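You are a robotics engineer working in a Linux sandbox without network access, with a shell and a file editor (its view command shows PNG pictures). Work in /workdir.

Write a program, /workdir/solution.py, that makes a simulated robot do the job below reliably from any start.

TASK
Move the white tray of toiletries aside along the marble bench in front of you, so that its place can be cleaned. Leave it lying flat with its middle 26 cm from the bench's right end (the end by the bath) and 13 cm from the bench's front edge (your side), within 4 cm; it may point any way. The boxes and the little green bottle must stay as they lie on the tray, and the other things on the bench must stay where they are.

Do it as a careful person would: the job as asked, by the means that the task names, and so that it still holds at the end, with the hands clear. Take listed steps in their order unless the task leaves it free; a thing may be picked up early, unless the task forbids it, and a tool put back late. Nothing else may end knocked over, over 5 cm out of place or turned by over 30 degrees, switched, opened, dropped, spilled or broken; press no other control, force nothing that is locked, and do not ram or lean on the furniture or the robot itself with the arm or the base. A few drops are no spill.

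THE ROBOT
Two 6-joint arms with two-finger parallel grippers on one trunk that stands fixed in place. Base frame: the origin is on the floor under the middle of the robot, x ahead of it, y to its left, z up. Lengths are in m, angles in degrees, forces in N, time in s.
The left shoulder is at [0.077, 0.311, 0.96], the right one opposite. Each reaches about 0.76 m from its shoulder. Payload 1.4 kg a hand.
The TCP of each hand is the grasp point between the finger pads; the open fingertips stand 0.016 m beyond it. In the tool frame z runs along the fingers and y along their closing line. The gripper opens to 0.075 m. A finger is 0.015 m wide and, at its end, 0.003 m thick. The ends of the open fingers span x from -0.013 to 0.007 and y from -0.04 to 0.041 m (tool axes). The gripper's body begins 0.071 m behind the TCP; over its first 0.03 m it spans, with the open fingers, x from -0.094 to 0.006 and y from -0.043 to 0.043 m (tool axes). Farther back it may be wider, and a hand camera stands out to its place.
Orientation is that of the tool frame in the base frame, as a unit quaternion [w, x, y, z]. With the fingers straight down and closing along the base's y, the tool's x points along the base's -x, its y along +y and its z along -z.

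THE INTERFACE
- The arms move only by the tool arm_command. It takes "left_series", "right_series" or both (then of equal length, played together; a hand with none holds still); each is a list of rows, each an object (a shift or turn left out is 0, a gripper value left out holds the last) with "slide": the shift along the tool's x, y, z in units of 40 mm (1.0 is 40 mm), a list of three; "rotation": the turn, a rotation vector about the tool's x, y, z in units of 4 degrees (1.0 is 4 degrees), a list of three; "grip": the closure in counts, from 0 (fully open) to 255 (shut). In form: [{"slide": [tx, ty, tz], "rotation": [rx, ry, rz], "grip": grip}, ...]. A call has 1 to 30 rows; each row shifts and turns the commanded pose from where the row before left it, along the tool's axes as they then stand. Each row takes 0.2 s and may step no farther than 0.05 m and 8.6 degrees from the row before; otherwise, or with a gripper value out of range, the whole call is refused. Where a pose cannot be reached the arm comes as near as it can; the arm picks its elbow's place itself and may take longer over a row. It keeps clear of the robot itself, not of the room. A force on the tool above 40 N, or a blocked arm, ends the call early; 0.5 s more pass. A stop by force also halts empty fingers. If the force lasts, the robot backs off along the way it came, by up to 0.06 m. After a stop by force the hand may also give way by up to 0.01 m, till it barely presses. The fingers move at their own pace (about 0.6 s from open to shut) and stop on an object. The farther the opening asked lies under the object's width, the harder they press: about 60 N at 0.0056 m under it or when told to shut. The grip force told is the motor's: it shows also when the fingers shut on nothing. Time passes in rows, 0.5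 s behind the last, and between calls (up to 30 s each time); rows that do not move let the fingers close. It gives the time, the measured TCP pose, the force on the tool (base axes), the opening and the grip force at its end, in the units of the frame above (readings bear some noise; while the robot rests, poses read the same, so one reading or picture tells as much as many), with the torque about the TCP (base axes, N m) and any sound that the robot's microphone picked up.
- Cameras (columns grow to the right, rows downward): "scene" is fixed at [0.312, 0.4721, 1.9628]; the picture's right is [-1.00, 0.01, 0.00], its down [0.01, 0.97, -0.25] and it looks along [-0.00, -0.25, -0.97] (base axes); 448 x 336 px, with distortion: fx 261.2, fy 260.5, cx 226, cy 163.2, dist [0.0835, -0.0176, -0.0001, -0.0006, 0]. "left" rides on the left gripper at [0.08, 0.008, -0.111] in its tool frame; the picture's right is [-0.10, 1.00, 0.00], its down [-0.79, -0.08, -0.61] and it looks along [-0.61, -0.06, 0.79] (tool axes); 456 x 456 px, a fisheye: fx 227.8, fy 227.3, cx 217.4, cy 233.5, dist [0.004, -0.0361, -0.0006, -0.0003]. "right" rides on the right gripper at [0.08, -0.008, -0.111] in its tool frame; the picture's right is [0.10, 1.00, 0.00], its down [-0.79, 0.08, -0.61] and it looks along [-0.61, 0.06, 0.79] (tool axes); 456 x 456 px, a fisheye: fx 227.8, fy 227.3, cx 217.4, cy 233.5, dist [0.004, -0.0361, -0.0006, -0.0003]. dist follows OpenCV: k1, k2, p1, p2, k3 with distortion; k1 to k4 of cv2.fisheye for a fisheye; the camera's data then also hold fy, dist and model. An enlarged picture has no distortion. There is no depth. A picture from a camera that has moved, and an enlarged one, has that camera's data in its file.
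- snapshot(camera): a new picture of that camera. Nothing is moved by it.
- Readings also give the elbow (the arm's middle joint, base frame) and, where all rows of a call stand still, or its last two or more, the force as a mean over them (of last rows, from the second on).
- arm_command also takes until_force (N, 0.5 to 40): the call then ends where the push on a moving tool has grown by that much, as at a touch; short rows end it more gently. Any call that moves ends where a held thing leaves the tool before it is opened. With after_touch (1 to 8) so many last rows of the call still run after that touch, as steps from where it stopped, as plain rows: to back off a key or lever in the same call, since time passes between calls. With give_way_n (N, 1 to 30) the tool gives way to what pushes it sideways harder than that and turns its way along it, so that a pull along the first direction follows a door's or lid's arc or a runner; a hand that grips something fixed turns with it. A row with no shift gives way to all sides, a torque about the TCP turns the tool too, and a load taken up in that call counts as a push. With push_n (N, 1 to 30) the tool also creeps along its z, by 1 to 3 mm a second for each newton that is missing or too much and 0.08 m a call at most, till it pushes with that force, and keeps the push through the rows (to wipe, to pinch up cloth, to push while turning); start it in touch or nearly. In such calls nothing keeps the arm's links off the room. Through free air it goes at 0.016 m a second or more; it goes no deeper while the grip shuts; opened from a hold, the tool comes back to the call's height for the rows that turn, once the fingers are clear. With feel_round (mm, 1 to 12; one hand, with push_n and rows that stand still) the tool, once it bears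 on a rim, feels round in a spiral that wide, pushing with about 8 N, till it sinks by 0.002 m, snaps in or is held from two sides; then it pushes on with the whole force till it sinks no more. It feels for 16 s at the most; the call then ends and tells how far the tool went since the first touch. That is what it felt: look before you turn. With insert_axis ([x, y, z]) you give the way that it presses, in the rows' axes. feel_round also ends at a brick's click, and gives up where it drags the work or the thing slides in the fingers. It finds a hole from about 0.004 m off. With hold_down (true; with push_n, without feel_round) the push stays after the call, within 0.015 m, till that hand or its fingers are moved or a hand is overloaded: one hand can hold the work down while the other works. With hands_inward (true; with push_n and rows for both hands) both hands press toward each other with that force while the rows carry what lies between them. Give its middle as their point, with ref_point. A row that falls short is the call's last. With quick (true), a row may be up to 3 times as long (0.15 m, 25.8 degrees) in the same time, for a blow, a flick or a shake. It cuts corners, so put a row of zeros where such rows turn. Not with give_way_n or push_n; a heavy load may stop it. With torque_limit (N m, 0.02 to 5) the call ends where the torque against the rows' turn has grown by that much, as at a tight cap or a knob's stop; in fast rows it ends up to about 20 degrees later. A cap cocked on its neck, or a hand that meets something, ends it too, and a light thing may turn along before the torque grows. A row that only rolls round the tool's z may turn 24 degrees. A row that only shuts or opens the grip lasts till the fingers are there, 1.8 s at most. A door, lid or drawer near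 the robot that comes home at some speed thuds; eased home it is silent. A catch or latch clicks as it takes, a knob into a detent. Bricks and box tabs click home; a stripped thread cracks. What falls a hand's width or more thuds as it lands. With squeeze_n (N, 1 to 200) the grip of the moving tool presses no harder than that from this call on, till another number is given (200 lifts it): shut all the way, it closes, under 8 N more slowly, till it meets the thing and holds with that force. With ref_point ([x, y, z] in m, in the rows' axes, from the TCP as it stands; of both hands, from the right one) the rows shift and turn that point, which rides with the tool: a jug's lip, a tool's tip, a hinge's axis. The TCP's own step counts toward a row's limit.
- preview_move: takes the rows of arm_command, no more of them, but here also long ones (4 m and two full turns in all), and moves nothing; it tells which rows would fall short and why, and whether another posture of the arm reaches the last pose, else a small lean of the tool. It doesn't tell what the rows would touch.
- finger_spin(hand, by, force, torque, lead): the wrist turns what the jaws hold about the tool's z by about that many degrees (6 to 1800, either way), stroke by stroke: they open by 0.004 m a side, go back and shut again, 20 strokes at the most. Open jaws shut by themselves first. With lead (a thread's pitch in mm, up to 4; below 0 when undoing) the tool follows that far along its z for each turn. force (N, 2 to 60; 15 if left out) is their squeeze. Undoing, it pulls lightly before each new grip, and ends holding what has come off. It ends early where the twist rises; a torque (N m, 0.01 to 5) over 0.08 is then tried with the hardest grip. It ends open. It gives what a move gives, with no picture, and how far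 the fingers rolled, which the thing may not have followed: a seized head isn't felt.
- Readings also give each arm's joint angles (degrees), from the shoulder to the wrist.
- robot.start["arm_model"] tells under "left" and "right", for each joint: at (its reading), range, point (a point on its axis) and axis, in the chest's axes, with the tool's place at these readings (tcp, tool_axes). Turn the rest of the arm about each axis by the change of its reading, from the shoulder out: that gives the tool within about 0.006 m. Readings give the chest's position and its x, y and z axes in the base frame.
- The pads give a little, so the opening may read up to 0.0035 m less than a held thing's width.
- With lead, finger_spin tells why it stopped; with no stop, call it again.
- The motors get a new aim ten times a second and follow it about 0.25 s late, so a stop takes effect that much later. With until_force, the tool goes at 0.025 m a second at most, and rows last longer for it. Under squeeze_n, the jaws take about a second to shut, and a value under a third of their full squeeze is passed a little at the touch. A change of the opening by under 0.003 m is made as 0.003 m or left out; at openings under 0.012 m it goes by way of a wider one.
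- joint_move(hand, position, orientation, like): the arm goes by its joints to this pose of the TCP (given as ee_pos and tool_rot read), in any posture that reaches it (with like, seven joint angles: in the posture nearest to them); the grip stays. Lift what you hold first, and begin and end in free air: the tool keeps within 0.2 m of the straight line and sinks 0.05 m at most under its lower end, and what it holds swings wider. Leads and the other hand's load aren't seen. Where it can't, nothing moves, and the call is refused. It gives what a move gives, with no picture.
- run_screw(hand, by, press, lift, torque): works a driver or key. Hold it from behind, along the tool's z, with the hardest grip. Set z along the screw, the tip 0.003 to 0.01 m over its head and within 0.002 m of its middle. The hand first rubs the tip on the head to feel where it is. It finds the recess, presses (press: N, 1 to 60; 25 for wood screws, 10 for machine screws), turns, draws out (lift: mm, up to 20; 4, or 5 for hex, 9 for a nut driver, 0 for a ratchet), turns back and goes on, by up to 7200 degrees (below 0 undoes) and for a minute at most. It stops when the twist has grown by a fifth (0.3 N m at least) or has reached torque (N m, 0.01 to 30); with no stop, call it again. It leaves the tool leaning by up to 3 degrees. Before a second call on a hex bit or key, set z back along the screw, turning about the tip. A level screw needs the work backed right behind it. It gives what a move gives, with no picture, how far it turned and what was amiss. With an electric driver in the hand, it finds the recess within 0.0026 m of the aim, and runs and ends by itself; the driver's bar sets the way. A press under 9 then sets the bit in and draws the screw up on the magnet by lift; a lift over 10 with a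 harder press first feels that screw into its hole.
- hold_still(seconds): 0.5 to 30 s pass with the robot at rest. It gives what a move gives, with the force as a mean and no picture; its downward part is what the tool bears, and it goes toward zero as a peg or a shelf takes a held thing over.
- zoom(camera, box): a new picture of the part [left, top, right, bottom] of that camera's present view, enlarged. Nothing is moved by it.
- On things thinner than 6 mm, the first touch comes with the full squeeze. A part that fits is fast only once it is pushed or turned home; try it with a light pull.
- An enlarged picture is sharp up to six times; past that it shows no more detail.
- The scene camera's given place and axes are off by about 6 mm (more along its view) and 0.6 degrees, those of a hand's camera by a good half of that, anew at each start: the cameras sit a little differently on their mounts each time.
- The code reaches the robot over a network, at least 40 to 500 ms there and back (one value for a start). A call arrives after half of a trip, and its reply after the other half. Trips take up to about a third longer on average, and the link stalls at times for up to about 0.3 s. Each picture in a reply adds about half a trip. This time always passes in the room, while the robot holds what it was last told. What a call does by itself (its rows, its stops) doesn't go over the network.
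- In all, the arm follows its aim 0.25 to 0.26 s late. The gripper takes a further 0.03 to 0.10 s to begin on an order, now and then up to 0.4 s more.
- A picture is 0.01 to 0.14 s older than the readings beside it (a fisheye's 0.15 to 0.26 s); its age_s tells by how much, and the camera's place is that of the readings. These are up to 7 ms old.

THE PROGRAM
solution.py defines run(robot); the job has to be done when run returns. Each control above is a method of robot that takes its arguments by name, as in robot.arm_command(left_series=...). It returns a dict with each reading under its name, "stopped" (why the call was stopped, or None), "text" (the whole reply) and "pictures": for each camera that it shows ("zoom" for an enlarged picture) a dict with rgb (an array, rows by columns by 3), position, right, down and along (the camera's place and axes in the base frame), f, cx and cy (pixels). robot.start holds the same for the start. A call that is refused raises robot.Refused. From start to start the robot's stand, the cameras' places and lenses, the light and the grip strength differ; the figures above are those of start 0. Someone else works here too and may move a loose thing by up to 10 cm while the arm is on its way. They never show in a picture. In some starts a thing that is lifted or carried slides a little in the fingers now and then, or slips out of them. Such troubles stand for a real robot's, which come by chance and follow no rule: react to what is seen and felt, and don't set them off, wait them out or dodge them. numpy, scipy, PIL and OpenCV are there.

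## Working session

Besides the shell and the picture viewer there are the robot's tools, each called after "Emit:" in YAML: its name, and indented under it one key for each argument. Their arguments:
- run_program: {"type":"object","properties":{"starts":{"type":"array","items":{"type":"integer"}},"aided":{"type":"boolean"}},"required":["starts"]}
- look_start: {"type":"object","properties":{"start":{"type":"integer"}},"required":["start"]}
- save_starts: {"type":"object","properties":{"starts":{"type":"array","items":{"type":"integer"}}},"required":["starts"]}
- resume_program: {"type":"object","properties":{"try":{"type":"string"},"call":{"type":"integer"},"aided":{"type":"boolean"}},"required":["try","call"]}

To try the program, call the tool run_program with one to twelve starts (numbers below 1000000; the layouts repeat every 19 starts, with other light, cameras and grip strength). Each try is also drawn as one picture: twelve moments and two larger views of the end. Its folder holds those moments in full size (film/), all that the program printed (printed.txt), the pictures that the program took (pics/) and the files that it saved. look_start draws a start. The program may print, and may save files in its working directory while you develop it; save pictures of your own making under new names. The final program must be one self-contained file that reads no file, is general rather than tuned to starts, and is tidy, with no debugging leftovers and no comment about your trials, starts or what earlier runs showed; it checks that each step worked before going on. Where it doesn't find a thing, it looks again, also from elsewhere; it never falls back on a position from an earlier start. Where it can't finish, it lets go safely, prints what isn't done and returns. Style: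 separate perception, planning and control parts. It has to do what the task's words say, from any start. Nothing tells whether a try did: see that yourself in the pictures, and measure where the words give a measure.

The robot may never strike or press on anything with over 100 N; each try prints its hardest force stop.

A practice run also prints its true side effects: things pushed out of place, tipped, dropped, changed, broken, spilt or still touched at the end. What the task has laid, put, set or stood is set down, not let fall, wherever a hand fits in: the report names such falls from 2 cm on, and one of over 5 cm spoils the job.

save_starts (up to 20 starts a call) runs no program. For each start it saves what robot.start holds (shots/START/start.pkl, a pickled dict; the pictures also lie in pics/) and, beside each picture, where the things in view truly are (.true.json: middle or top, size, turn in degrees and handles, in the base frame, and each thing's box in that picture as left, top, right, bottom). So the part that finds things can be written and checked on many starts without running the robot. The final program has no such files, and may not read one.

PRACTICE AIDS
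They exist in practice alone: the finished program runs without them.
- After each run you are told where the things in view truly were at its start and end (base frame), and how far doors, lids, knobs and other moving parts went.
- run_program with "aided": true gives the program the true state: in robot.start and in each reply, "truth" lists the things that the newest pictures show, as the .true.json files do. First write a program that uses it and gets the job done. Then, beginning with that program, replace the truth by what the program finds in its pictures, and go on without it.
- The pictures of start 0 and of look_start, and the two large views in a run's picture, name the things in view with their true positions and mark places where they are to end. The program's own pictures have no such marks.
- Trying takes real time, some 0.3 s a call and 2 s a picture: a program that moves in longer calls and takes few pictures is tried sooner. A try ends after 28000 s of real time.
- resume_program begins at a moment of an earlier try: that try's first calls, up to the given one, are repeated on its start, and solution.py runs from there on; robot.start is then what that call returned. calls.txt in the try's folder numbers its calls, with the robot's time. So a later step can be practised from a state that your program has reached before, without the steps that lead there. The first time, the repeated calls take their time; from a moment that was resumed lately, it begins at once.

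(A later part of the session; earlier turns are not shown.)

Emit:
run_program:
  starts: [200,201,202,203,204,205,206,207,208,209]
  aided: true

```text
start 200: the program ran to its end; ended at 39 s after 27 calls; force stops 0; side effects: none; picture: runs/011_start200/film.png
truly, at the start (base frame, m): amenity tray middle [0.52, 0.15, 0.808], turned -90.0 degrees; front strip top [0.528, 0.172, 0.8], turned -90.0 degrees; comb box middle [0.47, 0.161, 0.808], turned -86.0 degrees; shampoo miniature middle [0.565, 0.266, 0.813], turned -90.0 degrees; dental kit box middle [0.508, 0.169, 0.813], turned -86.0 degrees; lid middle [0.587, 0.266, 0.813], turned -90.0 degrees; soap box middle [0.57, 0.226, 0.811], turned -95.0 degrees; shower cap box middle [0.571, 0.17, 0.811], turned -95.0 degrees
truly, at the end (base frame, m): amenity tray middle [0.533, -0.133, 0.808], turned -90.0 degrees; front strip top [0.528, 0.172, 0.8], turned -90.0 degrees; comb box middle [0.482, -0.121, 0.808], turned -86.0 degrees; dental kit box middle [0.52, -0.114, 0.813], turned -86.0 degrees; shower cap box middle [0.583, -0.112, 0.811], turned -95.0 degrees; soap box middle [0.582, -0.056, 0.811], turned -95.0 degrees; tumbler middle [0.745, -0.23, 0.846], turned -90.0 degrees; empty soap box middle [0.687, -0.125, 0.808], turned -87.0 degrees; measuring jug middle [0.776, -0.33, 0.873], turned 180.0 degrees; shampoo miniature middle [0.578, -0.016, 0.814], turned -91.0 degrees; empty soap box flap middle [0.685, -0.092, 0.804], turned to 62.0 degrees (shut 0.0, open 88.0); toilet roll on the holder middle [0.523, -0.27, 0.604], turned -90.0 degrees; lid middle [0.6, -0.016, 0.813], turned -91.0 degrees; shower cap box middle [0.755, -0.115, 0.808], turned -94.0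 degrees; soap wrapper middle [0.784, -0.169, 0.807], its own corners [[0.755, -0.145, 0.8], [0.754, -0.193, 0.8], [0.814, -0.194, 0.8], [0.815, -0.146, 0.8]], 70% lying open; shower cap box flap middle [0.757, -0.088, 0.808], turned to 0.0 degrees (shut 0.0, open 88.0)
truly, parts that move: empty soap box flap turns from 0 (shut) to 88 (open) degrees: 62 at the start, 62 to 62 on the way, 62 at the end; shower cap box flap turns from 0 (shut) to 88 (open) degrees: 0 at the start, 0 to 0 on the way, 0 at the end; comb box flap turns from 0 (shut) to 88 (open) degrees: 62 at the start, 62 to 62 on the way, 62 at the end
Done: the tray's middle lies 0.0 cm from its place.

start 201: the program ran to its end; ended at 38 s after 26 calls; force stops 0; side effects: none; picture: runs/011_start201/film.png
truly, at the start (base frame, m): amenity tray middle [0.47, 0.1, 0.808], turned -90.0 degrees; front strip top [0.478, 0.122, 0.8], turned -90.0 degrees; comb box flap middle [0.412, 0.21, 0.806], turned to 62.0 degrees (shut 0.0, open 88.0); dental kit box flap middle [0.45, 0.214, 0.813], turned to 0.0 degrees (shut 0.0, open 88.0); empty soap box middle [0.637, -0.175, 0.808], turned -87.0 degrees; empty soap box flap middle [0.635, -0.142, 0.804], turned to 62.0 degrees (shut 0.0, open 88.0); comb box middle [0.42, 0.111, 0.808], turned -86.0 degrees; shampoo miniature middle [0.515, 0.217, 0.813], turned -90.0 degrees; dental kit box middle [0.458, 0.119, 0.813], turned -86.0 degrees; lid middle [0.537, 0.216, 0.813], turned -90.0 degrees; tumbler middle [0.695, -0.28, 0.846], turned -90.0 degrees; soap box middle [0.52, 0.176, 0.811], turned -95.0 degrees; shower cap box middle [0.521, 0.12, 0.811], turned -95.0 degrees; shower cap box middle [0.705, -0.165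, 0.808], turned -94.0 degrees; shower cap box flap middle [0.707, -0.138, 0.808], turned to 0.0 degrees (shut 0.0, open 88.0); toilet roll on the holder middle [0.473, -0.32, 0.604], turned -90.0 degrees
truly, at the end (base frame, m): amenity tray middle [0.481, -0.176, 0.808], turned -90.0 degrees; front strip top [0.478, 0.122, 0.8], turned -90.0 degrees; comb box middle [0.431, -0.164, 0.808], turned -86.0 degrees; dental kit box middle [0.469, -0.156, 0.813], turned -86.0 degrees; shower cap box middle [0.532, -0.155, 0.811], turned -95.0 degrees; soap box middle [0.531, -0.099, 0.811], turned -95.0 degrees; comb box flap middle [0.424, -0.064, 0.806], turned to 62.0 degrees (shut 0.0, open 88.0); dental kit box flap middle [0.462, -0.06, 0.813], turned to 0.0 degrees (shut 0.0, open 88.0); empty soap box middle [0.637, -0.175, 0.808], turned -87.0 degrees; tumbler middle [0.695, -0.28, 0.846], turned -90.0 degrees; shampoo miniature middle [0.526, -0.058, 0.814], turned -93.0 degrees; empty soap box flap middle [0.635, -0.142, 0.804], turned to 62.0 degrees (shut 0.0, open 88.0); lid middle [0.549, -0.059, 0.813], turned -93.0 degrees; toilet roll on the holder middle [0.473, -0.32, 0.604], turned -90.0 degrees; measuring jug middle [0.726, -0.38, 0.873], turned 180.0 degrees; shower cap box middle [0.705, -0.165, 0.808], turned -94.0 degrees
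truly, parts that move: comb box flap turns from 0 (shut) to 88 (open) degrees: 62 at the start, 62 to 62 on the way, 62 at the end; dental kit box flap turns from 0 (shut) to 88 (open) degrees: 0 at the start, 0 to 0 on the way, 0 at the end; empty soap box flap turns from 0 (shut) to 88 (open) degrees: 62 at the start, 62 to 62 on the way, 62 at the end; shower cap box flap turns from 0 (shut) to 88 (open) degrees: 0 at the start, 0 to 0 on the way, 0 at the end
Done: the tray's middle lies 0.4 cm from its place.

start 202: the program ran to its end; ended at 48 s after 29 calls; force stops 0; side effects: none; picture: runs/011_start202/film.png
truly, at the start (base frame, m): amenity tray middle [0.52, 0.15, 0.808], turned -90.0 degrees; front strip top [0.528, 0.172, 0.8], turned -90.0 degrees; comb box middle [0.47, 0.161, 0.808], turned -86.0 degrees; comb box flap middle [0.462, 0.26, 0.806], turned to 62.0 degrees (shut 0.0, open 88.0); dental kit box middle [0.508, 0.169, 0.813], turned -86.0 degrees; shower cap box middle [0.571, 0.17, 0.811], turned -95.0 degrees; soap box middle [0.57, 0.226, 0.811], turned -95.0 degrees; shampoo miniature middle [0.565, 0.266, 0.813], turned -90.0 degrees; lid middle [0.587, 0.266, 0.813], turned -90.0 degrees; empty soap box flap middle [0.685, -0.092, 0.804], turned to 62.0 degrees (shut 0.0, open 88.0); empty soap box middle [0.687, -0.125, 0.808], turned -87.0 degrees
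truly, at the end (base frame, m): amenity tray middle [0.535, -0.132, 0.808], turned -90.0 degrees; front strip top [0.528, 0.172, 0.8], turned -90.0 degrees; comb box middle [0.484, -0.121, 0.808], turned -86.0 degrees; dental kit box middle [0.522, -0.113, 0.813], turned -86.0 degrees; shower cap box middle [0.585, -0.112, 0.811], turned -95.0 degrees; soap box middle [0.585, -0.056, 0.811], turned -95.0 degrees; comb box flap middle [0.478, -0.021, 0.806], turned to 62.0 degrees (shut 0.0, open 88.0); tumbler middle [0.745, -0.23, 0.846], turned -90.0 degrees; empty soap box middle [0.687, -0.125, 0.808], turned -87.0 degrees; shampoo miniature middle [0.58, -0.012, 0.814], turned -92.0 degrees; toilet roll on the holder middle [0.523, -0.27, 0.604], turned -90.0 degrees; empty soap box flap middle [0.685, -0.092, 0.804], turned to 62.0 degrees (shut 0.0, open 88.0); measuring jug middle [0.776, -0.33, 0.873], turned 180.0 degrees; lid middle [0.603, -0.013, 0.813], turned -92.0 degrees; shower cap box middle [0.755, -0.115, 0.808], turned -94.0 degrees; soap wrapper middle [0.784, -0.169, 0.807], its own corners [[0.755, -0.145, 0.8], [0.754, -0.193, 0.8], [0.814, -0.194, 0.8], [0.815, -0.146, 0.8]], 70% lying open
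truly, parts that move: comb box flap turns from 0 (shut) to 88 (open) degrees: 62 at the start, 62 to 62 on the way, 62 at the end; empty soap box flap turns from 0 (shut) to 88 (open) degrees: 62 at the start, 62 to 62 on the way, 62 at the end
Done: the tray's middle lies 0.2 cm from its place.

start 203: the program ran to its end; ended at 40 s after 28 calls; force stops 0; side effects: none; picture: runs/011_start203/film.png
truly, at the start (base frame, m): amenity tray middle [0.52, 0.15, 0.808], turned -90.0 degrees; front strip top [0.528, 0.172, 0.8], turned -90.0 degrees; comb box flap middle [0.462, 0.26, 0.806], turned to 62.0 degrees (shut 0.0, open 88.0); comb box middle [0.47, 0.161, 0.808], turned -86.0 degrees; dental kit box middle [0.508, 0.169, 0.813], turned -86.0 degrees; shampoo miniature middle [0.565, 0.266, 0.813], turned -90.0 degrees; empty soap box flap middle [0.685, -0.092, 0.804], turned to 62.0 degrees (shut 0.0, open 88.0); empty soap box middle [0.687, -0.125, 0.808], turned -87.0 degrees; shower cap box middle [0.571, 0.17, 0.811], turned -95.0 degrees; lid middle [0.587, 0.266, 0.813], turned -90.0 degrees; soap box middle [0.57, 0.226, 0.811], turned -95.0 degrees
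truly, at the end (base frame, m): amenity tray middle [0.529, -0.134, 0.808], turned -91.0 degrees; front strip top [0.528, 0.172, 0.8], turned -90.0 degrees; comb box middle [0.478, -0.122, 0.808], turned -87.0 degrees; dental kit box middle [0.516, -0.114, 0.813], turned -86.0 degrees; shower cap box middle [0.579, -0.113, 0.811], turned -96.0 degrees; soap box middle [0.579, -0.058, 0.811], turned -95.0 degrees; comb box flap middle [0.472, -0.022, 0.806], turned to 62.0 degrees (shut 0.0, open 88.0); tumbler middle [0.745, -0.23, 0.846], turned -90.0 degrees; empty soap box middle [0.687, -0.125, 0.808], turned -87.0 degrees; soap box flap middle [0.582, -0.031, 0.811], turned to 0.0 degrees (shut 0.0, open 88.0); shampoo miniature middle [0.575, -0.017, 0.814], turned -93.0 degrees; toilet roll on the holder middle [0.523, -0.27, 0.604], turned -90.0 degrees; empty soap box flap middle [0.685, -0.092, 0.804], turned to 62.0 degrees (shut 0.0, open 88.0); lid middle [0.597, -0.018, 0.813], turned -93.0 degrees; measuring jug middle [0.776, -0.33, 0.873], turned 180.0 degrees; shower cap box middle [0.755, -0.115, 0.808], turned -94.0 degrees
truly, parts that move: comb box flap turns from 0 (shut) to 88 (open) degrees: 62 at the start, 62 to 62 on the way, 62 at the end; empty soap box flap turns from 0 (shut) to 88 (open) degrees: 62 at the start, 62 to 62 on the way, 62 at the end; shower cap box flap turns from 0 (shut) to 88 (open) degrees: 0 at the start, 0 to 0 on the way, 0 at the end; soap box flap turns from 0 (shut) to 88 (open) degrees: 0 at the start, 0 to 0 on the way, 0 at the end
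Done: the tray's middle lies 0.1 cm from its place.

start 204: the program ran to its end; ended at 41 s after 27 calls; force stops 0; side effects: none; picture: runs/011_start204/film.png
truly, at the start (base frame, m): amenity tray middle [0.52, 0.15, 0.808], turned -90.0 degrees; front strip top [0.528, 0.172, 0.8], turned -90.0 degrees; comb box middle [0.47, 0.161, 0.808], turned -86.0 degrees; dental kit box middle [0.508, 0.169, 0.813], turned -86.0 degrees; shower cap box middle [0.571, 0.17, 0.811], turned -95.0 degrees; empty soap box flap middle [0.685, -0.092, 0.804], turned to 62.0 degrees (shut 0.0, open 88.0); empty soap box middle [0.687, -0.125, 0.808], turned -87.0 degrees; shampoo miniature middle [0.565, 0.266, 0.813], turned -90.0 degrees; lid middle [0.587, 0.266, 0.813], turned -90.0 degrees; soap box middle [0.57, 0.226, 0.811], turned -95.0 degrees
truly, at the end (base frame, m): amenity tray middle [0.534, -0.13, 0.808], turned -90.0 degrees; front strip top [0.528, 0.172, 0.8], turned -90.0 degrees; comb box middle [0.483, -0.12, 0.808], turned -86.0 degrees; dental kit box middle [0.522, -0.112, 0.813], turned -86.0 degrees; shower cap box middle [0.584, -0.111, 0.811], turned -95.0 degrees; soap box middle [0.584, -0.055, 0.811], turned -95.0 degrees; tumbler middle [0.745, -0.23, 0.846], turned -90.0 degrees; empty soap box middle [0.687, -0.125, 0.808], turned -87.0 degrees; soap box flap middle [0.586, -0.028, 0.811], turned to 0.0 degrees (shut 0.0, open 88.0); empty soap box flap middle [0.685, -0.092, 0.804], turned to 62.0 degrees (shut 0.0, open 88.0); measuring jug middle [0.776, -0.33, 0.873], turned 180.0 degrees; shampoo miniature middle [0.579, -0.01, 0.814], turned -93.0 degrees; toilet roll on the holder middle [0.523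, -0.27, 0.604], turned -90.0 degrees; lid middle [0.602, -0.011, 0.813], turned -93.0 degrees; shower cap box middle [0.755, -0.115, 0.808], turned -94.0 degrees; soap wrapper middle [0.784, -0.169, 0.807], its own corners [[0.755, -0.145, 0.8], [0.754, -0.193, 0.8], [0.814, -0.194, 0.8], [0.815, -0.146, 0.8]], 70% lying open
truly, parts that move: empty soap box flap turns from 0 (shut) to 88 (open) degrees: 62 at the start, 62 to 62 on the way, 62 at the end; shower cap box flap turns from 0 (shut) to 88 (open) degrees: 0 at the start, 0 to 0 on the way, 0 at the end; soap box flap turns from 0 (shut) to 88 (open) degrees: 0 at the start, 0 to 0 on the way, 0 at the end
Done: the tray's middle lies 0.1 cm from its place.

start 205: the program ran to its end; ended at 42 s after 27 calls; force stops 0; side effects: none; picture: runs/011_start205/film.png
truly, at the start (base frame, m): amenity tray middle [0.52, 0.15, 0.808], turned -90.0 degrees; front strip top [0.528, 0.172, 0.8], turned -90.0 degrees; comb box middle [0.47, 0.161, 0.808], turned -86.0 degrees; dental kit box middle [0.508, 0.169, 0.813], turned -86.0 degrees; shampoo miniature middle [0.565, 0.266, 0.813], turned -90.0 degrees; empty soap box middle [0.687, -0.125, 0.808], turned -87.0 degrees; empty soap box flap middle [0.685, -0.092, 0.804], turned to 62.0 degrees (shut 0.0, open 88.0); lid middle [0.587, 0.266, 0.813], turned -90.0 degrees; shower cap box middle [0.571, 0.17, 0.811], turned -95.0 degrees; soap box middle [0.57, 0.226, 0.811], turned -95.0 degrees
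truly, at the end (base frame, m): amenity tray middle [0.537, -0.131, 0.808], turned -91.0 degrees; front strip top [0.528, 0.172, 0.8], turned -90.0 degrees; comb box middle [0.486, -0.119, 0.808], turned -86.0 degrees; dental kit box middle [0.524, -0.111, 0.813], turned -86.0 degrees; shower cap box middle [0.587, -0.111, 0.811], turned -96.0 degrees; soap box middle [0.587, -0.055, 0.811], turned -96.0 degrees; tumbler middle [0.745, -0.23, 0.846], turned -90.0 degrees; empty soap box middle [0.687, -0.125, 0.808], turned -87.0 degrees; empty soap box flap middle [0.685, -0.092, 0.804], turned to 62.0 degrees (shut 0.0, open 88.0); shampoo miniature middle [0.583, -0.012, 0.814], turned -93.0 degrees; measuring jug middle [0.776, -0.33, 0.873], turned 180.0 degrees; toilet roll on the holder middle [0.523, -0.27, 0.604], turned -90.0 degrees; lid middle [0.605, -0.013, 0.813], turned -93.0 degrees; shower cap box middle [0.755, -0.115, 0.808], turned -94.0 degrees; soap wrapper middle [0.784, -0.169, 0.807], its own corners [[0.755, -0.145, 0.8], [0.754, -0.193, 0.8], [0.814, -0.194, 0.8], [0.815, -0.146, 0.8]], 70% lying open; shower cap box flap middle [0.757, -0.088, 0.808], turned to 0.0 degrees (shut 0.0, open 88.0)
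truly, parts that move: empty soap box flap turns from 0 (shut) to 88 (open) degrees: 62 at the start, 62 to 62 on the way, 62 at the end; shower cap box flap turns from 0 (shut) to 88 (open) degrees: 0 at the start, 0 to 0 on the way, 0 at the end
Done: the tray's middle lies 0.3 cm from its place.

start 206: the program ran to its end; ended at 38 s after 28 calls; force stops 0; side effects: none; picture: runs/011_start206/film.png
truly, at the start (base frame, m): amenity tray middle [0.52, 0.15, 0.808], turned -90.0 degrees; front strip top [0.528, 0.172, 0.8], turned -90.0 degrees; comb box middle [0.47, 0.161, 0.808], turned -86.0 degrees; dental kit box middle [0.508, 0.169, 0.813], turned -86.0 degrees; shampoo miniature middle [0.565, 0.266, 0.813], turned -90.0 degrees; empty soap box middle [0.687, -0.125, 0.808], turned -87.0 degrees; empty soap box flap middle [0.685, -0.092, 0.804], turned to 62.0 degrees (shut 0.0, open 88.0); lid middle [0.587, 0.266, 0.813], turned -90.0 degrees; shower cap box middle [0.571, 0.17, 0.811], turned -95.0 degrees; soap box middle [0.57, 0.226, 0.811], turned -95.0 degrees
truly, at the end (base frame, m): amenity tray middle [0.532, -0.128, 0.808], turned -90.0 degrees; front strip top [0.528, 0.172, 0.8], turned -90.0 degrees; comb box middle [0.482, -0.116, 0.808], turned -86.0 degrees; dental kit box middle [0.52, -0.109, 0.813], turned -86.0 degrees; shower cap box middle [0.583, -0.108, 0.811], turned -95.0 degrees; soap box middle [0.583, -0.052, 0.811], turned -95.0 degrees; empty soap box middle [0.687, -0.125, 0.808], turned -87.0 degrees; tumbler middle [0.745, -0.23, 0.846], turned -90.0 degrees; shampoo miniature middle [0.578, -0.012, 0.814], turned -92.0 degrees; empty soap box flap middle [0.685, -0.092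, 0.804], turned to 62.0 degrees (shut 0.0, open 88.0); toilet roll on the holder middle [0.523, -0.27, 0.604], turned -90.0 degrees; lid middle [0.6, -0.013, 0.813], turned -92.0 degrees; measuring jug middle [0.776, -0.33, 0.873], turned 180.0 degrees; shower cap box middle [0.755, -0.115, 0.808], turned -94.0 degrees; soap wrapper middle [0.784, -0.169, 0.807], its own corners [[0.755, -0.145, 0.8], [0.754, -0.193, 0.8], [0.814, -0.194, 0.8], [0.815, -0.146, 0.8]], 70% lying open; shower cap box flap middle [0.757, -0.088, 0.808], turned to 0.0 degrees (shut 0.0, open 88.0)
truly, parts that move: empty soap box flap turns from 0 (shut) to 88 (open) degrees: 62 at the start, 62 to 62 on the way, 62 at the end; shower cap box flap turns from 0 (shut) to 88 (open) degrees: 0 at the start, 0 to 0 on the way, 0 at the end; comb box flap turns from 0 (shut) to 88 (open) degrees: 62 at the start, 62 to 62 on the way, 62 at the end
Done: the tray's middle lies 0.0 cm from its place.

start 207: the program ran to its end; ended at 41 s after 29 calls; force stops 0; side effects: none; picture: runs/011_start207/film.png
truly, at the start (base frame, m): amenity tray middle [0.52, 0.15, 0.808], turned -90.0 degrees; front strip top [0.528, 0.172, 0.8], turned -90.0 degrees; comb box middle [0.47, 0.161, 0.808], turned -86.0 degrees; comb box flap middle [0.462, 0.26, 0.806], turned to 62.0 degrees (shut 0.0, open 88.0); dental kit box middle [0.508, 0.169, 0.813], turned -86.0 degrees; shower cap box middle [0.571, 0.17, 0.811], turned -95.0 degrees; soap box middle [0.57, 0.226, 0.811], turned -95.0 degrees; shampoo miniature middle [0.565, 0.266, 0.813], turned -90.0 degrees; lid middle [0.587, 0.266, 0.813], turned -90.0 degrees
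truly, at the end (base frame, m): amenity tray middle [0.533, -0.127, 0.808], turned -91.0 degrees; front strip top [0.528, 0.172, 0.8], turned -90.0 degrees; comb box middle [0.483, -0.115, 0.808], turned -86.0 degrees; dental kit box middle [0.521, -0.108, 0.813], turned -86.0 degrees; shower cap box middle [0.584, -0.107, 0.811], turned -96.0 degrees; soap box middle [0.583, -0.051, 0.811], turned -95.0 degrees; comb box flap middle [0.476, -0.016, 0.806], turned to 62.0 degrees (shut 0.0, open 88.0); tumbler middle [0.745, -0.23, 0.846], turned -90.0 degrees; empty soap box middle [0.687, -0.125, 0.808], turned -87.0 degrees; empty soap box flap middle [0.685, -0.092, 0.804], turned to 62.0 degrees (shut 0.0, open 88.0); shampoo miniature middle [0.579, -0.008, 0.814], turned -92.0 degrees; toilet roll on the holder middle [0.523, -0.27, 0.604], turned -90.0 degrees; measuring jug middle [0.776, -0.33, 0.873], turned 180.0 degrees; lid middle [0.601, -0.009, 0.813], turned -92.0 degrees; shower cap box middle [0.755, -0.115, 0.808], turned -94.0 degrees; soap wrapper middle [0.784, -0.169, 0.807], its own corners [[0.755, -0.145, 0.8], [0.754, -0.193, 0.8], [0.814, -0.194, 0.8], [0.815, -0.146, 0.8]], 70% lying open
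truly, parts that move: comb box flap turns from 0 (shut) to 88 (open) degrees: 62 at the start, 62 to 62 on the way, 62 at the end; empty soap box flap turns from 0 (shut) to 88 (open) degrees: 62 at the start, 62 to 62 on the way, 62 at the end
Done: the tray's middle lies 0.2 cm from its place.

start 208: the program ran to its end; ended at 42 s after 30 calls; force stops 0; side effects: none; picture: runs/011_start208/film.png
truly, at the start (base frame, m): amenity tray middle [0.52, 0.15, 0.808], turned -90.0 degrees; front strip top [0.528, 0.172, 0.8], turned -90.0 degrees; comb box flap middle [0.462, 0.26, 0.806], turned to 62.0 degrees (shut 0.0, open 88.0); comb box middle [0.47, 0.161, 0.808], turned -86.0 degrees; shampoo miniature middle [0.565, 0.266, 0.813], turned -90.0 degrees; dental kit box middle [0.508, 0.169, 0.813], turned -86.0 degrees; lid middle [0.587, 0.266, 0.813], turned -90.0 degrees; soap box middle [0.57, 0.226, 0.811], turned -95.0 degrees; shower cap box middle [0.571, 0.17, 0.811], turned -95.0 degrees
truly, at the end (base frame, m): amenity tray middle [0.536, -0.137, 0.808], turned -89.0 degrees; front strip top [0.528, 0.172, 0.8], turned -90.0 degrees; comb box middle [0.486, -0.127, 0.808], turned -85.0 degrees; dental kit box middle [0.523, -0.118, 0.813], turned -85.0 degrees; shower cap box middle [0.586, -0.115, 0.811], turned -94.0 degrees; soap box middle [0.585, -0.06, 0.811], turned -94.0 degrees; comb box flap middle [0.477, -0.027, 0.806], turned to 62.0 degrees (shut 0.0, open 88.0); tumbler middle [0.745, -0.23, 0.846], turned -90.0 degrees; empty soap box middle [0.687, -0.125, 0.808], turned -87.0 degrees; shampoo miniature middle [0.579, -0.02, 0.814], turned -90.0 degrees; measuring jug middle [0.776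, -0.33, 0.873], turned 180.0 degrees; toilet roll on the holder middle [0.523, -0.27, 0.604], turned -90.0 degrees; empty soap box flap middle [0.685, -0.092, 0.804], turned to 62.0 degrees (shut 0.0, open 88.0); lid middle [0.601, -0.02, 0.813], turned -90.0 degrees; shower cap box middle [0.755, -0.115, 0.808], turned -94.0 degrees; soap wrapper middle [0.784, -0.169, 0.807], its own corners [[0.755, -0.145, 0.8], [0.754, -0.193, 0.8], [0.814, -0.194, 0.8], [0.815, -0.146, 0.8]], 70% lying open
truly, parts that move: comb box flap turns from 0 (shut) to 88 (open) degrees: 62 at the start, 62 to 62 on the way, 62 at the end; empty soap box flap turns from 0 (shut) to 88 (open) degrees: 62 at the start, 62 to 62 on the way, 62 at the end; shower cap box flap turns from 0 (shut) to 88 (open) degrees: 0 at the start, 0 to 0 on the way, 0 at the end
Done: the tray's middle lies 0.4 cm from its place.

start 209: the program ran to its end; ended at 36 s after 26 calls; force stops 0; side effects: none; picture: runs/011_start209/film.png
truly, at the start (base frame, m): amenity tray middle [0.47, 0.15, 0.808], turned -90.0 degrees; front strip top [0.478, 0.172, 0.8], turned -90.0 degrees; comb box flap middle [0.412, 0.26, 0.806], turned to 62.0 degrees (shut 0.0, open 88.0); dental kit box flap middle [0.45, 0.264, 0.813], turned to 0.0 degrees (shut 0.0, open 88.0); shampoo miniature middle [0.515, 0.267, 0.813], turned -90.0 degrees; comb box middle [0.42, 0.161, 0.808], turned -86.0 degrees; empty soap box middle [0.637, -0.125, 0.808], turned -87.0 degrees; empty soap box flap middle [0.635, -0.092, 0.804], turned to 62.0 degrees (shut 0.0, open 88.0); lid middle [0.537, 0.266, 0.813], turned -90.0 degrees; dental kit box middle [0.458, 0.169, 0.813], turned -86.0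 degrees; soap box middle [0.52, 0.226, 0.811], turned -95.0 degrees; shower cap box middle [0.521, 0.17, 0.811], turned -95.0 degrees; toilet roll on the holder middle [0.473, -0.27, 0.604], turned -90.0 degrees; tumbler middle [0.695, -0.23, 0.846], turned -90.0 degrees; shower cap box middle [0.705, -0.115, 0.808], turned -94.0 degrees; shower cap box flap middle [0.707, -0.088, 0.808], turned to 0.0 degrees (shut 0.0, open 88.0)
truly, at the end (base frame, m): amenity tray middle [0.482, -0.134, 0.808], turned -90.0 degrees; front strip top [0.478, 0.172, 0.8], turned -90.0 degrees; comb box middle [0.431, -0.124, 0.808], turned -86.0 degrees; dental kit box middle [0.469, -0.115, 0.813], turned -85.0 degrees; shower cap box middle [0.532, -0.114, 0.811], turned -95.0 degrees; soap box middle [0.531, -0.058, 0.811], turned -95.0 degrees; comb box flap middle [0.424, -0.024, 0.806], turned to 62.0 degrees (shut 0.0, open 88.0); dental kit box flap middle [0.462, -0.02, 0.813], turned to 0.0 degrees (shut 0.0, open 88.0); tumbler middle [0.695, -0.23, 0.846], turned -90.0 degrees; empty soap box middle [0.637, -0.125, 0.808], turned -87.0 degrees; shampoo miniature middle [0.526, -0.016, 0.814], turned -91.0 degrees; toilet roll on the holder middle [0.473, -0.27, 0.604], turned -90.0 degrees; empty soap box flap middle [0.635, -0.092, 0.804], turned to 62.0 degrees (shut 0.0, open 88.0); measuring jug middle [0.726, -0.33, 0.873], turned 180.0 degrees; lid middle [0.549, -0.017, 0.813], turned -91.0 degrees; shower cap box middle [0.705, -0.115, 0.808], turned -94.0 degrees
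truly, parts that move: comb box flap turns from 0 (shut) to 88 (open) degrees: 62 at the start, 62 to 62 on the way, 62 at the end; dental kit box flap turns from 0 (shut) to 88 (open) degrees: 0 at the start, 0 to 0 on the way, 0 at the end; empty soap box flap turns from 0 (shut) to 88 (open) degrees: 62 at the start, 62 to 62 on the way, 62 at the end; shower cap box flap turns from 0 (shut) to 88 (open) degrees: 0 at the start, 0 to 0 on the way, 0 at the end
Done: the tray's middle lies 0.4 cm from its place.
```

View /workdir/runs/011_start202/film.png

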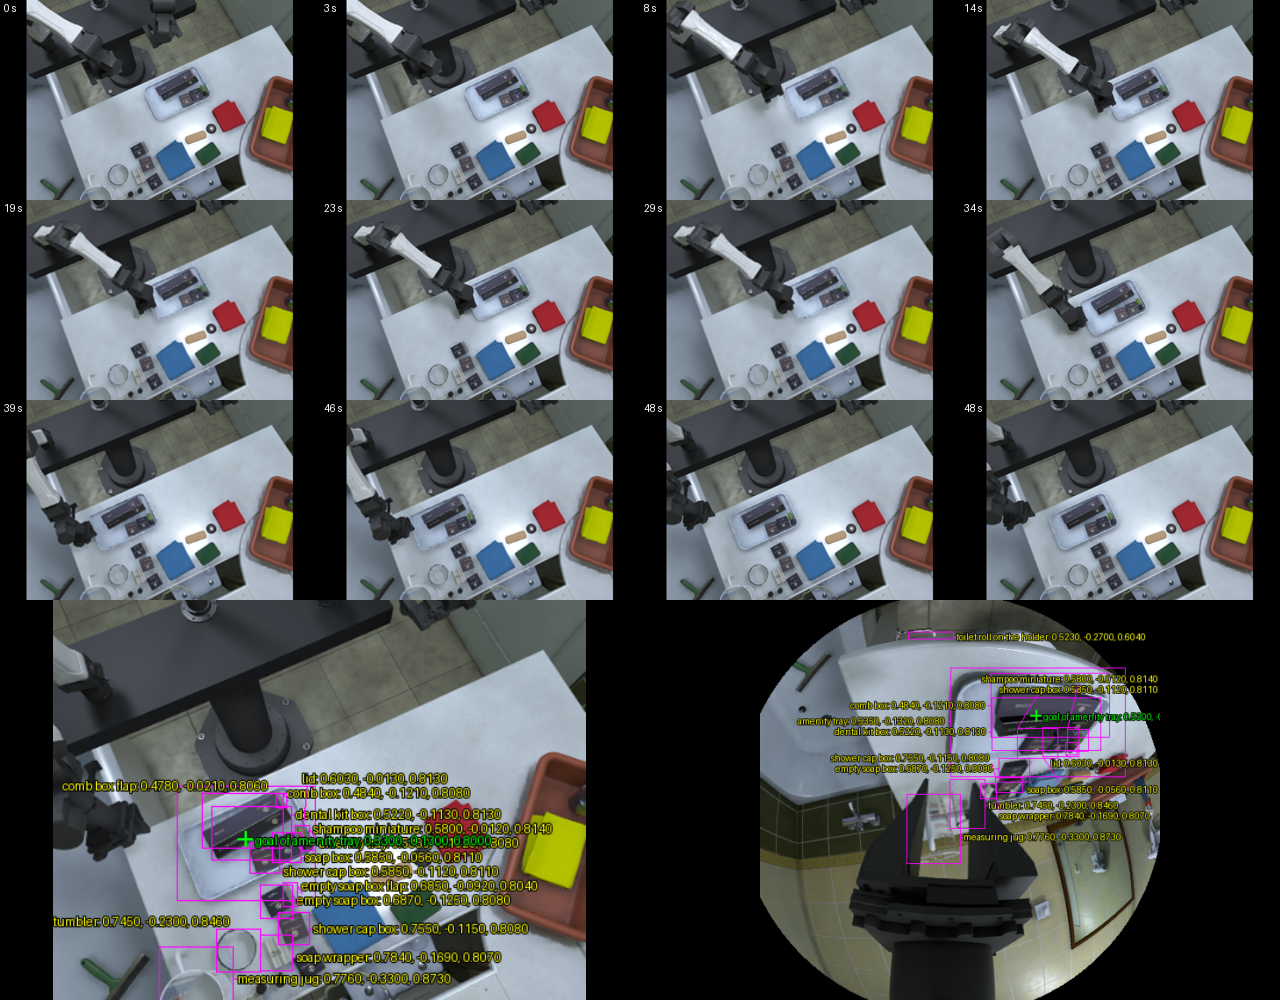

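```bash
cd /workdir && cat runs/011_start202/dev.txt; for s in 200 201 203 204 205 206 207 208 209; do echo == $s; grep true runs/011_start$s/dev.txt | cut -c1-90; done
```

```text
3.1 l 12 pos [ 260.8  419.1 1016.1] lag [-1.7 -0.9 -1.3] yaw -0.2 w 75.0 0.1 F [-2.7, -1.5, -0.7]
      true [0.52, 0.15, 0.808] 0.0 [0.8, 0.816] [ 45. 116.]
   see scene [518.  152.9 786.3] [0.  0.  0.2] 1.00
   bench [ 401.3 -392.1  786.3] -0.0
8.5 r 10 pos [468.9 -18.3 912.5] lag [ 0.3 -0.2  7.2] yaw 0.4 w 32.2 0.0 F [-1.9, -1.1, 1.9]
      true [0.52, 0.15, 0.808] 0.0 [0.8, 0.816] [ 45. 116.]
   see scene [518.  153.1 786.3] [0.  0.  0.2] 0.98
      true [0.52, 0.15, 0.808] 0.0 [0.8, 0.816] [ 45. 116.]
   see hand [515.9 152.1 805.5] [ 1.5  1.  -0.7] 0.88
13.3 r 6 pos [513.5  10.9 859.8] lag [-0.9  0.2  4.1] yaw -0.6 w 32.2 0.0 F [-6.2, -3.4, 0.1]
      true [0.52, 0.15, 0.808] 0.0 [0.8, 0.816] [ 45. 116.]
   see scene [518.  153.2 786.3] [0.  0.  0.3] 0.84
15.5 r 4 pos [516.2  11.8 842. ] lag [1.8 1.1 9.3] yaw -0.6 w 32.2 0.1 F [1.5, 1.0, 2.7]
16.8 r 2 pos [516.5  12.1 836.6] lag [2.1 1.4 8.9] yaw -0.7 w 32.2 0.0 F [-0.4, -0.4, 1.5]
18.0 r 2 pos [516.7  12.3 831.7] lag [2.3 1.6 9. ] yaw -0.7 w 32.2 0.0 F [-0.1, 0.7, 1.5]
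19.2 r 2 pos [516.4  12.1 826.5] lag [2.  1.4 8.8] yaw -0.7 w 32.2 0.0 F [-0.1, 0.6, 1.8]
20.5 r 2 pos [516.7  11.9 823. ] lag [ 2.3  1.2 10.3] yaw -0.6 w 32.2 0.1 F [-1.1, 0.0, 2.8]
21.7 r 2 pos [516.7  11.9 822.7] lag [ 2.3  1.2 15. ] yaw -0.6 w 32.2 0.1 F [-1.9, -1.2, 5.1]
23.0 r 2 pos [516.6  12.2 822.3] lag [ 2.2  1.5 19.6] yaw -0.6 w 32.2 0.3 F [-1.8, 0.4, 7.0]
      true [0.52, 0.15, 0.808] 0.0 [0.8, 0.816] [ 45. 116.]
   see scene [518.1 153.2 786.3] [0.  0.  0.4] 0.84
25.7 r 6 pos [518.1  12.4 819.7] lag [ 3.7  1.7 17. ] yaw -0.7 w 12.4 0.1 F [-8.6, -6.3, 5.6]
27.1 r 2 pos [519.   12.6 820.1] lag [ 4.6  1.9 17.4] yaw -0.8 w 4.7 17.8 F [-3.0, -1.7, 3.8]
28.5 r 3 pos [519.2  12.5 820.8] lag [4.8 1.8 7.7] yaw -0.9 w 4.7 17.0 F [-1.3, -1.1, -0.9]
33.3 r 20 pos [ 533.5 -125.1  820.1] lag [ 6.8 14.2  7. ] yaw 0.2 w 4.3 15.4 F [3.8, 2.8, -0.8]
      true [0.532, 0.018, 0.808] 1.0 [0.8, 0.816] [ 44.  115.2]
   see scene [529.9  19.7 786.3] [0.  0.  1.2] 0.88
38.6 r 20 pos [ 532.8 -276.4  819.6] lag [ 7.8 12.9  6.5] yaw -1.3 w 4.3 15.2 F [0.0, 2.6, 1.4]
      true [0.534, -0.132, 0.808] 0.0 [0.8, 0.816] [ 46. 116.]
   see scene [ 532.6 -131.3  786.3] [ 0.   0.  -0.1] 0.89
40.8 r 4 pos [ 532.6 -273.5  822. ] lag [-0.2  2.9  2.4] yaw -1.3 w 4.5 16.0 F [-5.0, -0.4, -0.1]
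43.8 r 9 pos [ 531.5 -271.6  822.9] lag [-1.3  4.8  3.3] yaw -1.0 w 31.5 0.1 F [-0.4, -0.1, 1.0]
45.8 r 6 pos [ 513.3 -281.9  849.2] lag [ 1.5  3.3 -3.3] yaw -1.9 w 31.6 0.0 F [3.7, -0.3, -1.5]
47.8 r 6 pos [ 449.9 -311.8  946.5] lag [ 1.  -0.2 -4.7] yaw -2.5 w 31.6 0.0 F [1.5, 0.2, -0.6]
      true [0.535, -0.132, 0.808] 0.0 [0.8, 0.816] [ 45. 120.]
   see scene [ 532.8 -130.5  786.3] [ 0.   0.  -0.2] 0.98
== 200
      true [0.52, 0.15, 0.808] 0.0 [0.8, 0.816] [ 45. 116.]
      true [0.52, 0.15, 0.808] 0.0 [0.8, 0.816] [ 45. 116.]
      true [0.52, 0.15, 0.808] 0.0 [0.8, 0.816] [ 45. 116.]
      true [0.52, 0.15, 0.808] 0.0 [0.8, 0.816] [ 45. 116.]
      true [0.52, 0.15, 0.808] 0.0 [0.8, 0.816] [ 45. 116.]
      true [0.528, 0.013, 0.808] 2.0 [0.8, 0.816] [ 46.1 117.5]
      true [0.533, -0.132, 0.808] 0.0 [0.8, 0.816] [ 45. 117.]
      true [0.533, -0.133, 0.808] 0.0 [0.8, 0.816] [ 45. 117.]
== 201
      true [0.47, 0.1, 0.808] 0.0 [0.8, 0.816] [ 45. 117.]
      true [0.47, 0.1, 0.808] 0.0 [0.8, 0.816] [ 45. 117.]
      true [0.47, 0.1, 0.808] 0.0 [0.8, 0.816] [ 45. 117.]
      true [0.47, 0.1, 0.808] 0.0 [0.8, 0.816] [ 45. 117.]
      true [0.47, 0.1, 0.808] 0.0 [0.8, 0.816] [ 45. 117.]
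      true [0.483, -0.049, 0.808] 1.0 [0.8, 0.816] [ 46.1 119.2]
      true [0.481, -0.175, 0.808] 0.0 [0.8, 0.816] [ 45. 117.]
      true [0.481, -0.176, 0.808] 0.0 [0.8, 0.816] [ 45. 118.]
== 203
      true [0.52, 0.15, 0.808] 0.0 [0.8, 0.816] [ 45. 116.]
      true [0.52, 0.15, 0.808] 0.0 [0.8, 0.816] [ 45. 116.]
      true [0.52, 0.15, 0.808] 0.0 [0.8, 0.816] [ 45. 116.]
      true [0.52, 0.15, 0.808] 0.0 [0.8, 0.816] [ 45. 116.]
      true [0.52, 0.15, 0.808] 0.0 [0.8, 0.816] [ 45. 116.]
      true [0.525, 0.012, 0.808] 1.0 [0.8, 0.816] [ 44.  116.2]
      true [0.529, -0.133, 0.808] -1.0 [0.8, 0.816] [ 44.  116.8]
      true [0.529, -0.134, 0.808] -1.0 [0.8, 0.816] [ 44.  117.8]
== 204
      true [0.52, 0.15, 0.808] 0.0 [0.8, 0.816] [ 45. 116.]
      true [0.52, 0.15, 0.808] 0.0 [0.8, 0.816] [ 45. 116.]
      true [0.52, 0.15, 0.808] 0.0 [0.8, 0.816] [ 45. 116.]
      true [0.52, 0.15, 0.808] 0.0 [0.8, 0.816] [ 45. 116.]
      true [0.52, 0.15, 0.808] 0.0 [0.8, 0.816] [ 45. 116.]
      true [0.529, 0.019, 0.808] 2.0 [0.8, 0.816] [ 45.2 120.5]
      true [0.534, -0.129, 0.808] -1.0 [0.8, 0.816] [ 42.9 120.8]
      true [0.534, -0.13, 0.808] 0.0 [0.8, 0.816] [ 45. 120.]
== 205
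      true [0.52, 0.15, 0.808] 0.0 [0.8, 0.816] [ 45. 116.]
      true [0.52, 0.15, 0.808] 0.0 [0.8, 0.816] [ 45. 116.]
      true [0.52, 0.15, 0.808] 0.0 [0.8, 0.816] [ 45. 116.]
      true [0.52, 0.15, 0.808] 0.0 [0.8, 0.816] [ 45. 116.]
      true [0.52, 0.15, 0.808] 0.0 [0.8, 0.816] [ 45. 116.]
      true [0.531, 0.013, 0.808] 1.0 [0.8, 0.816] [ 44.1 121.2]
      true [0.536, -0.131, 0.808] -1.0 [0.8, 0.816] [ 43.9 119.8]
      true [0.537, -0.131, 0.808] -1.0 [0.8, 0.816] [ 43.9 119.8]
== 206
      true [0.52, 0.15, 0.808] 0.0 [0.8, 0.816] [ 45. 116.]
      true [0.52, 0.15, 0.808] 0.0 [0.8, 0.816] [ 45. 116.]
      true [0.52, 0.15, 0.808] 0.0 [0.8, 0.816] [ 45. 116.]
      true [0.52, 0.15, 0.808] 0.0 [0.8, 0.816] [ 45. 116.]
      true [0.52, 0.15, 0.808] 0.0 [0.8, 0.816] [ 45. 116.]
      true [0.529, 0.013, 0.808] 0.0 [0.8, 0.816] [ 44. 116.]
      true [0.532, -0.127, 0.808] -1.0 [0.8, 0.816] [ 44.  116.8]
      true [0.532, -0.128, 0.808] 0.0 [0.8, 0.816] [ 46. 116.]
== 207
      true [0.52, 0.15, 0.808] 0.0 [0.8, 0.816] [ 45. 116.]
      true [0.52, 0.15, 0.808] 0.0 [0.8, 0.816] [ 45. 116.]
      true [0.52, 0.15, 0.808] 0.0 [0.8, 0.816] [ 45. 116.]
      true [0.52, 0.15, 0.808] 0.0 [0.8, 0.816] [ 45. 116.]
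      true [0.52, 0.15, 0.808] 0.0 [0.8, 0.816] [ 45. 116.]
      true [0.531, 0.017, 0.808] 1.0 [0.8, 0.816] [ 45.  116.2]
      true [0.533, -0.126, 0.808] 0.0 [0.8, 0.816] [ 46. 119.]
      true [0.533, -0.127, 0.808] -1.0 [0.8, 0.816] [ 43.9 119.8]
== 208
      true [0.52, 0.15, 0.808] 0.0 [0.8, 0.816] [ 45. 116.]
      true [0.52, 0.15, 0.808] 0.0 [0.8, 0.816] [ 45. 116.]
      true [0.52, 0.15, 0.808] 0.0 [0.8, 0.816] [ 45. 116.]
      true [0.52, 0.15, 0.808] 0.0 [0.8, 0.816] [ 45. 116.]
      true [0.52, 0.15, 0.808] 0.0 [0.8, 0.816] [ 45. 116.]
      true [0.52, 0.15, 0.808] 0.0 [0.8, 0.816] [ 45. 116.]
      true [0.52, 0.15, 0.808] 0.0 [0.8, 0.816] [ 45. 116.]
      true [0.531, 0.016, 0.808] 2.0 [0.8, 0.816] [ 45.1 115.5]
      true [0.536, -0.135, 0.808] 1.0 [0.8, 0.816] [ 45.  115.2]
      true [0.536, -0.137, 0.808] 1.0 [0.8, 0.816] [ 45.  116.2]
== 209
      true [0.47, 0.15, 0.808] 0.0 [0.8, 0.816] [ 45. 117.]
      true [0.47, 0.15, 0.808] 0.0 [0.8, 0.816] [ 45. 117.]
      true [0.47, 0.15, 0.808] 0.0 [0.8, 0.816] [ 45. 117.]
      true [0.47, 0.15, 0.808] 0.0 [0.8, 0.816] [ 45. 117.]
      true [0.47, 0.15, 0.808] 0.0 [0.8, 0.816] [ 45. 117.]
      true [0.481, 0.015, 0.808] 1.0 [0.8, 0.816] [ 46.1 118.2]
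      true [0.482, -0.133, 0.808] 0.0 [0.8, 0.816] [ 44. 118.]
      true [0.482, -0.134, 0.808] 0.0 [0.8, 0.816] [ 44. 118.]
```

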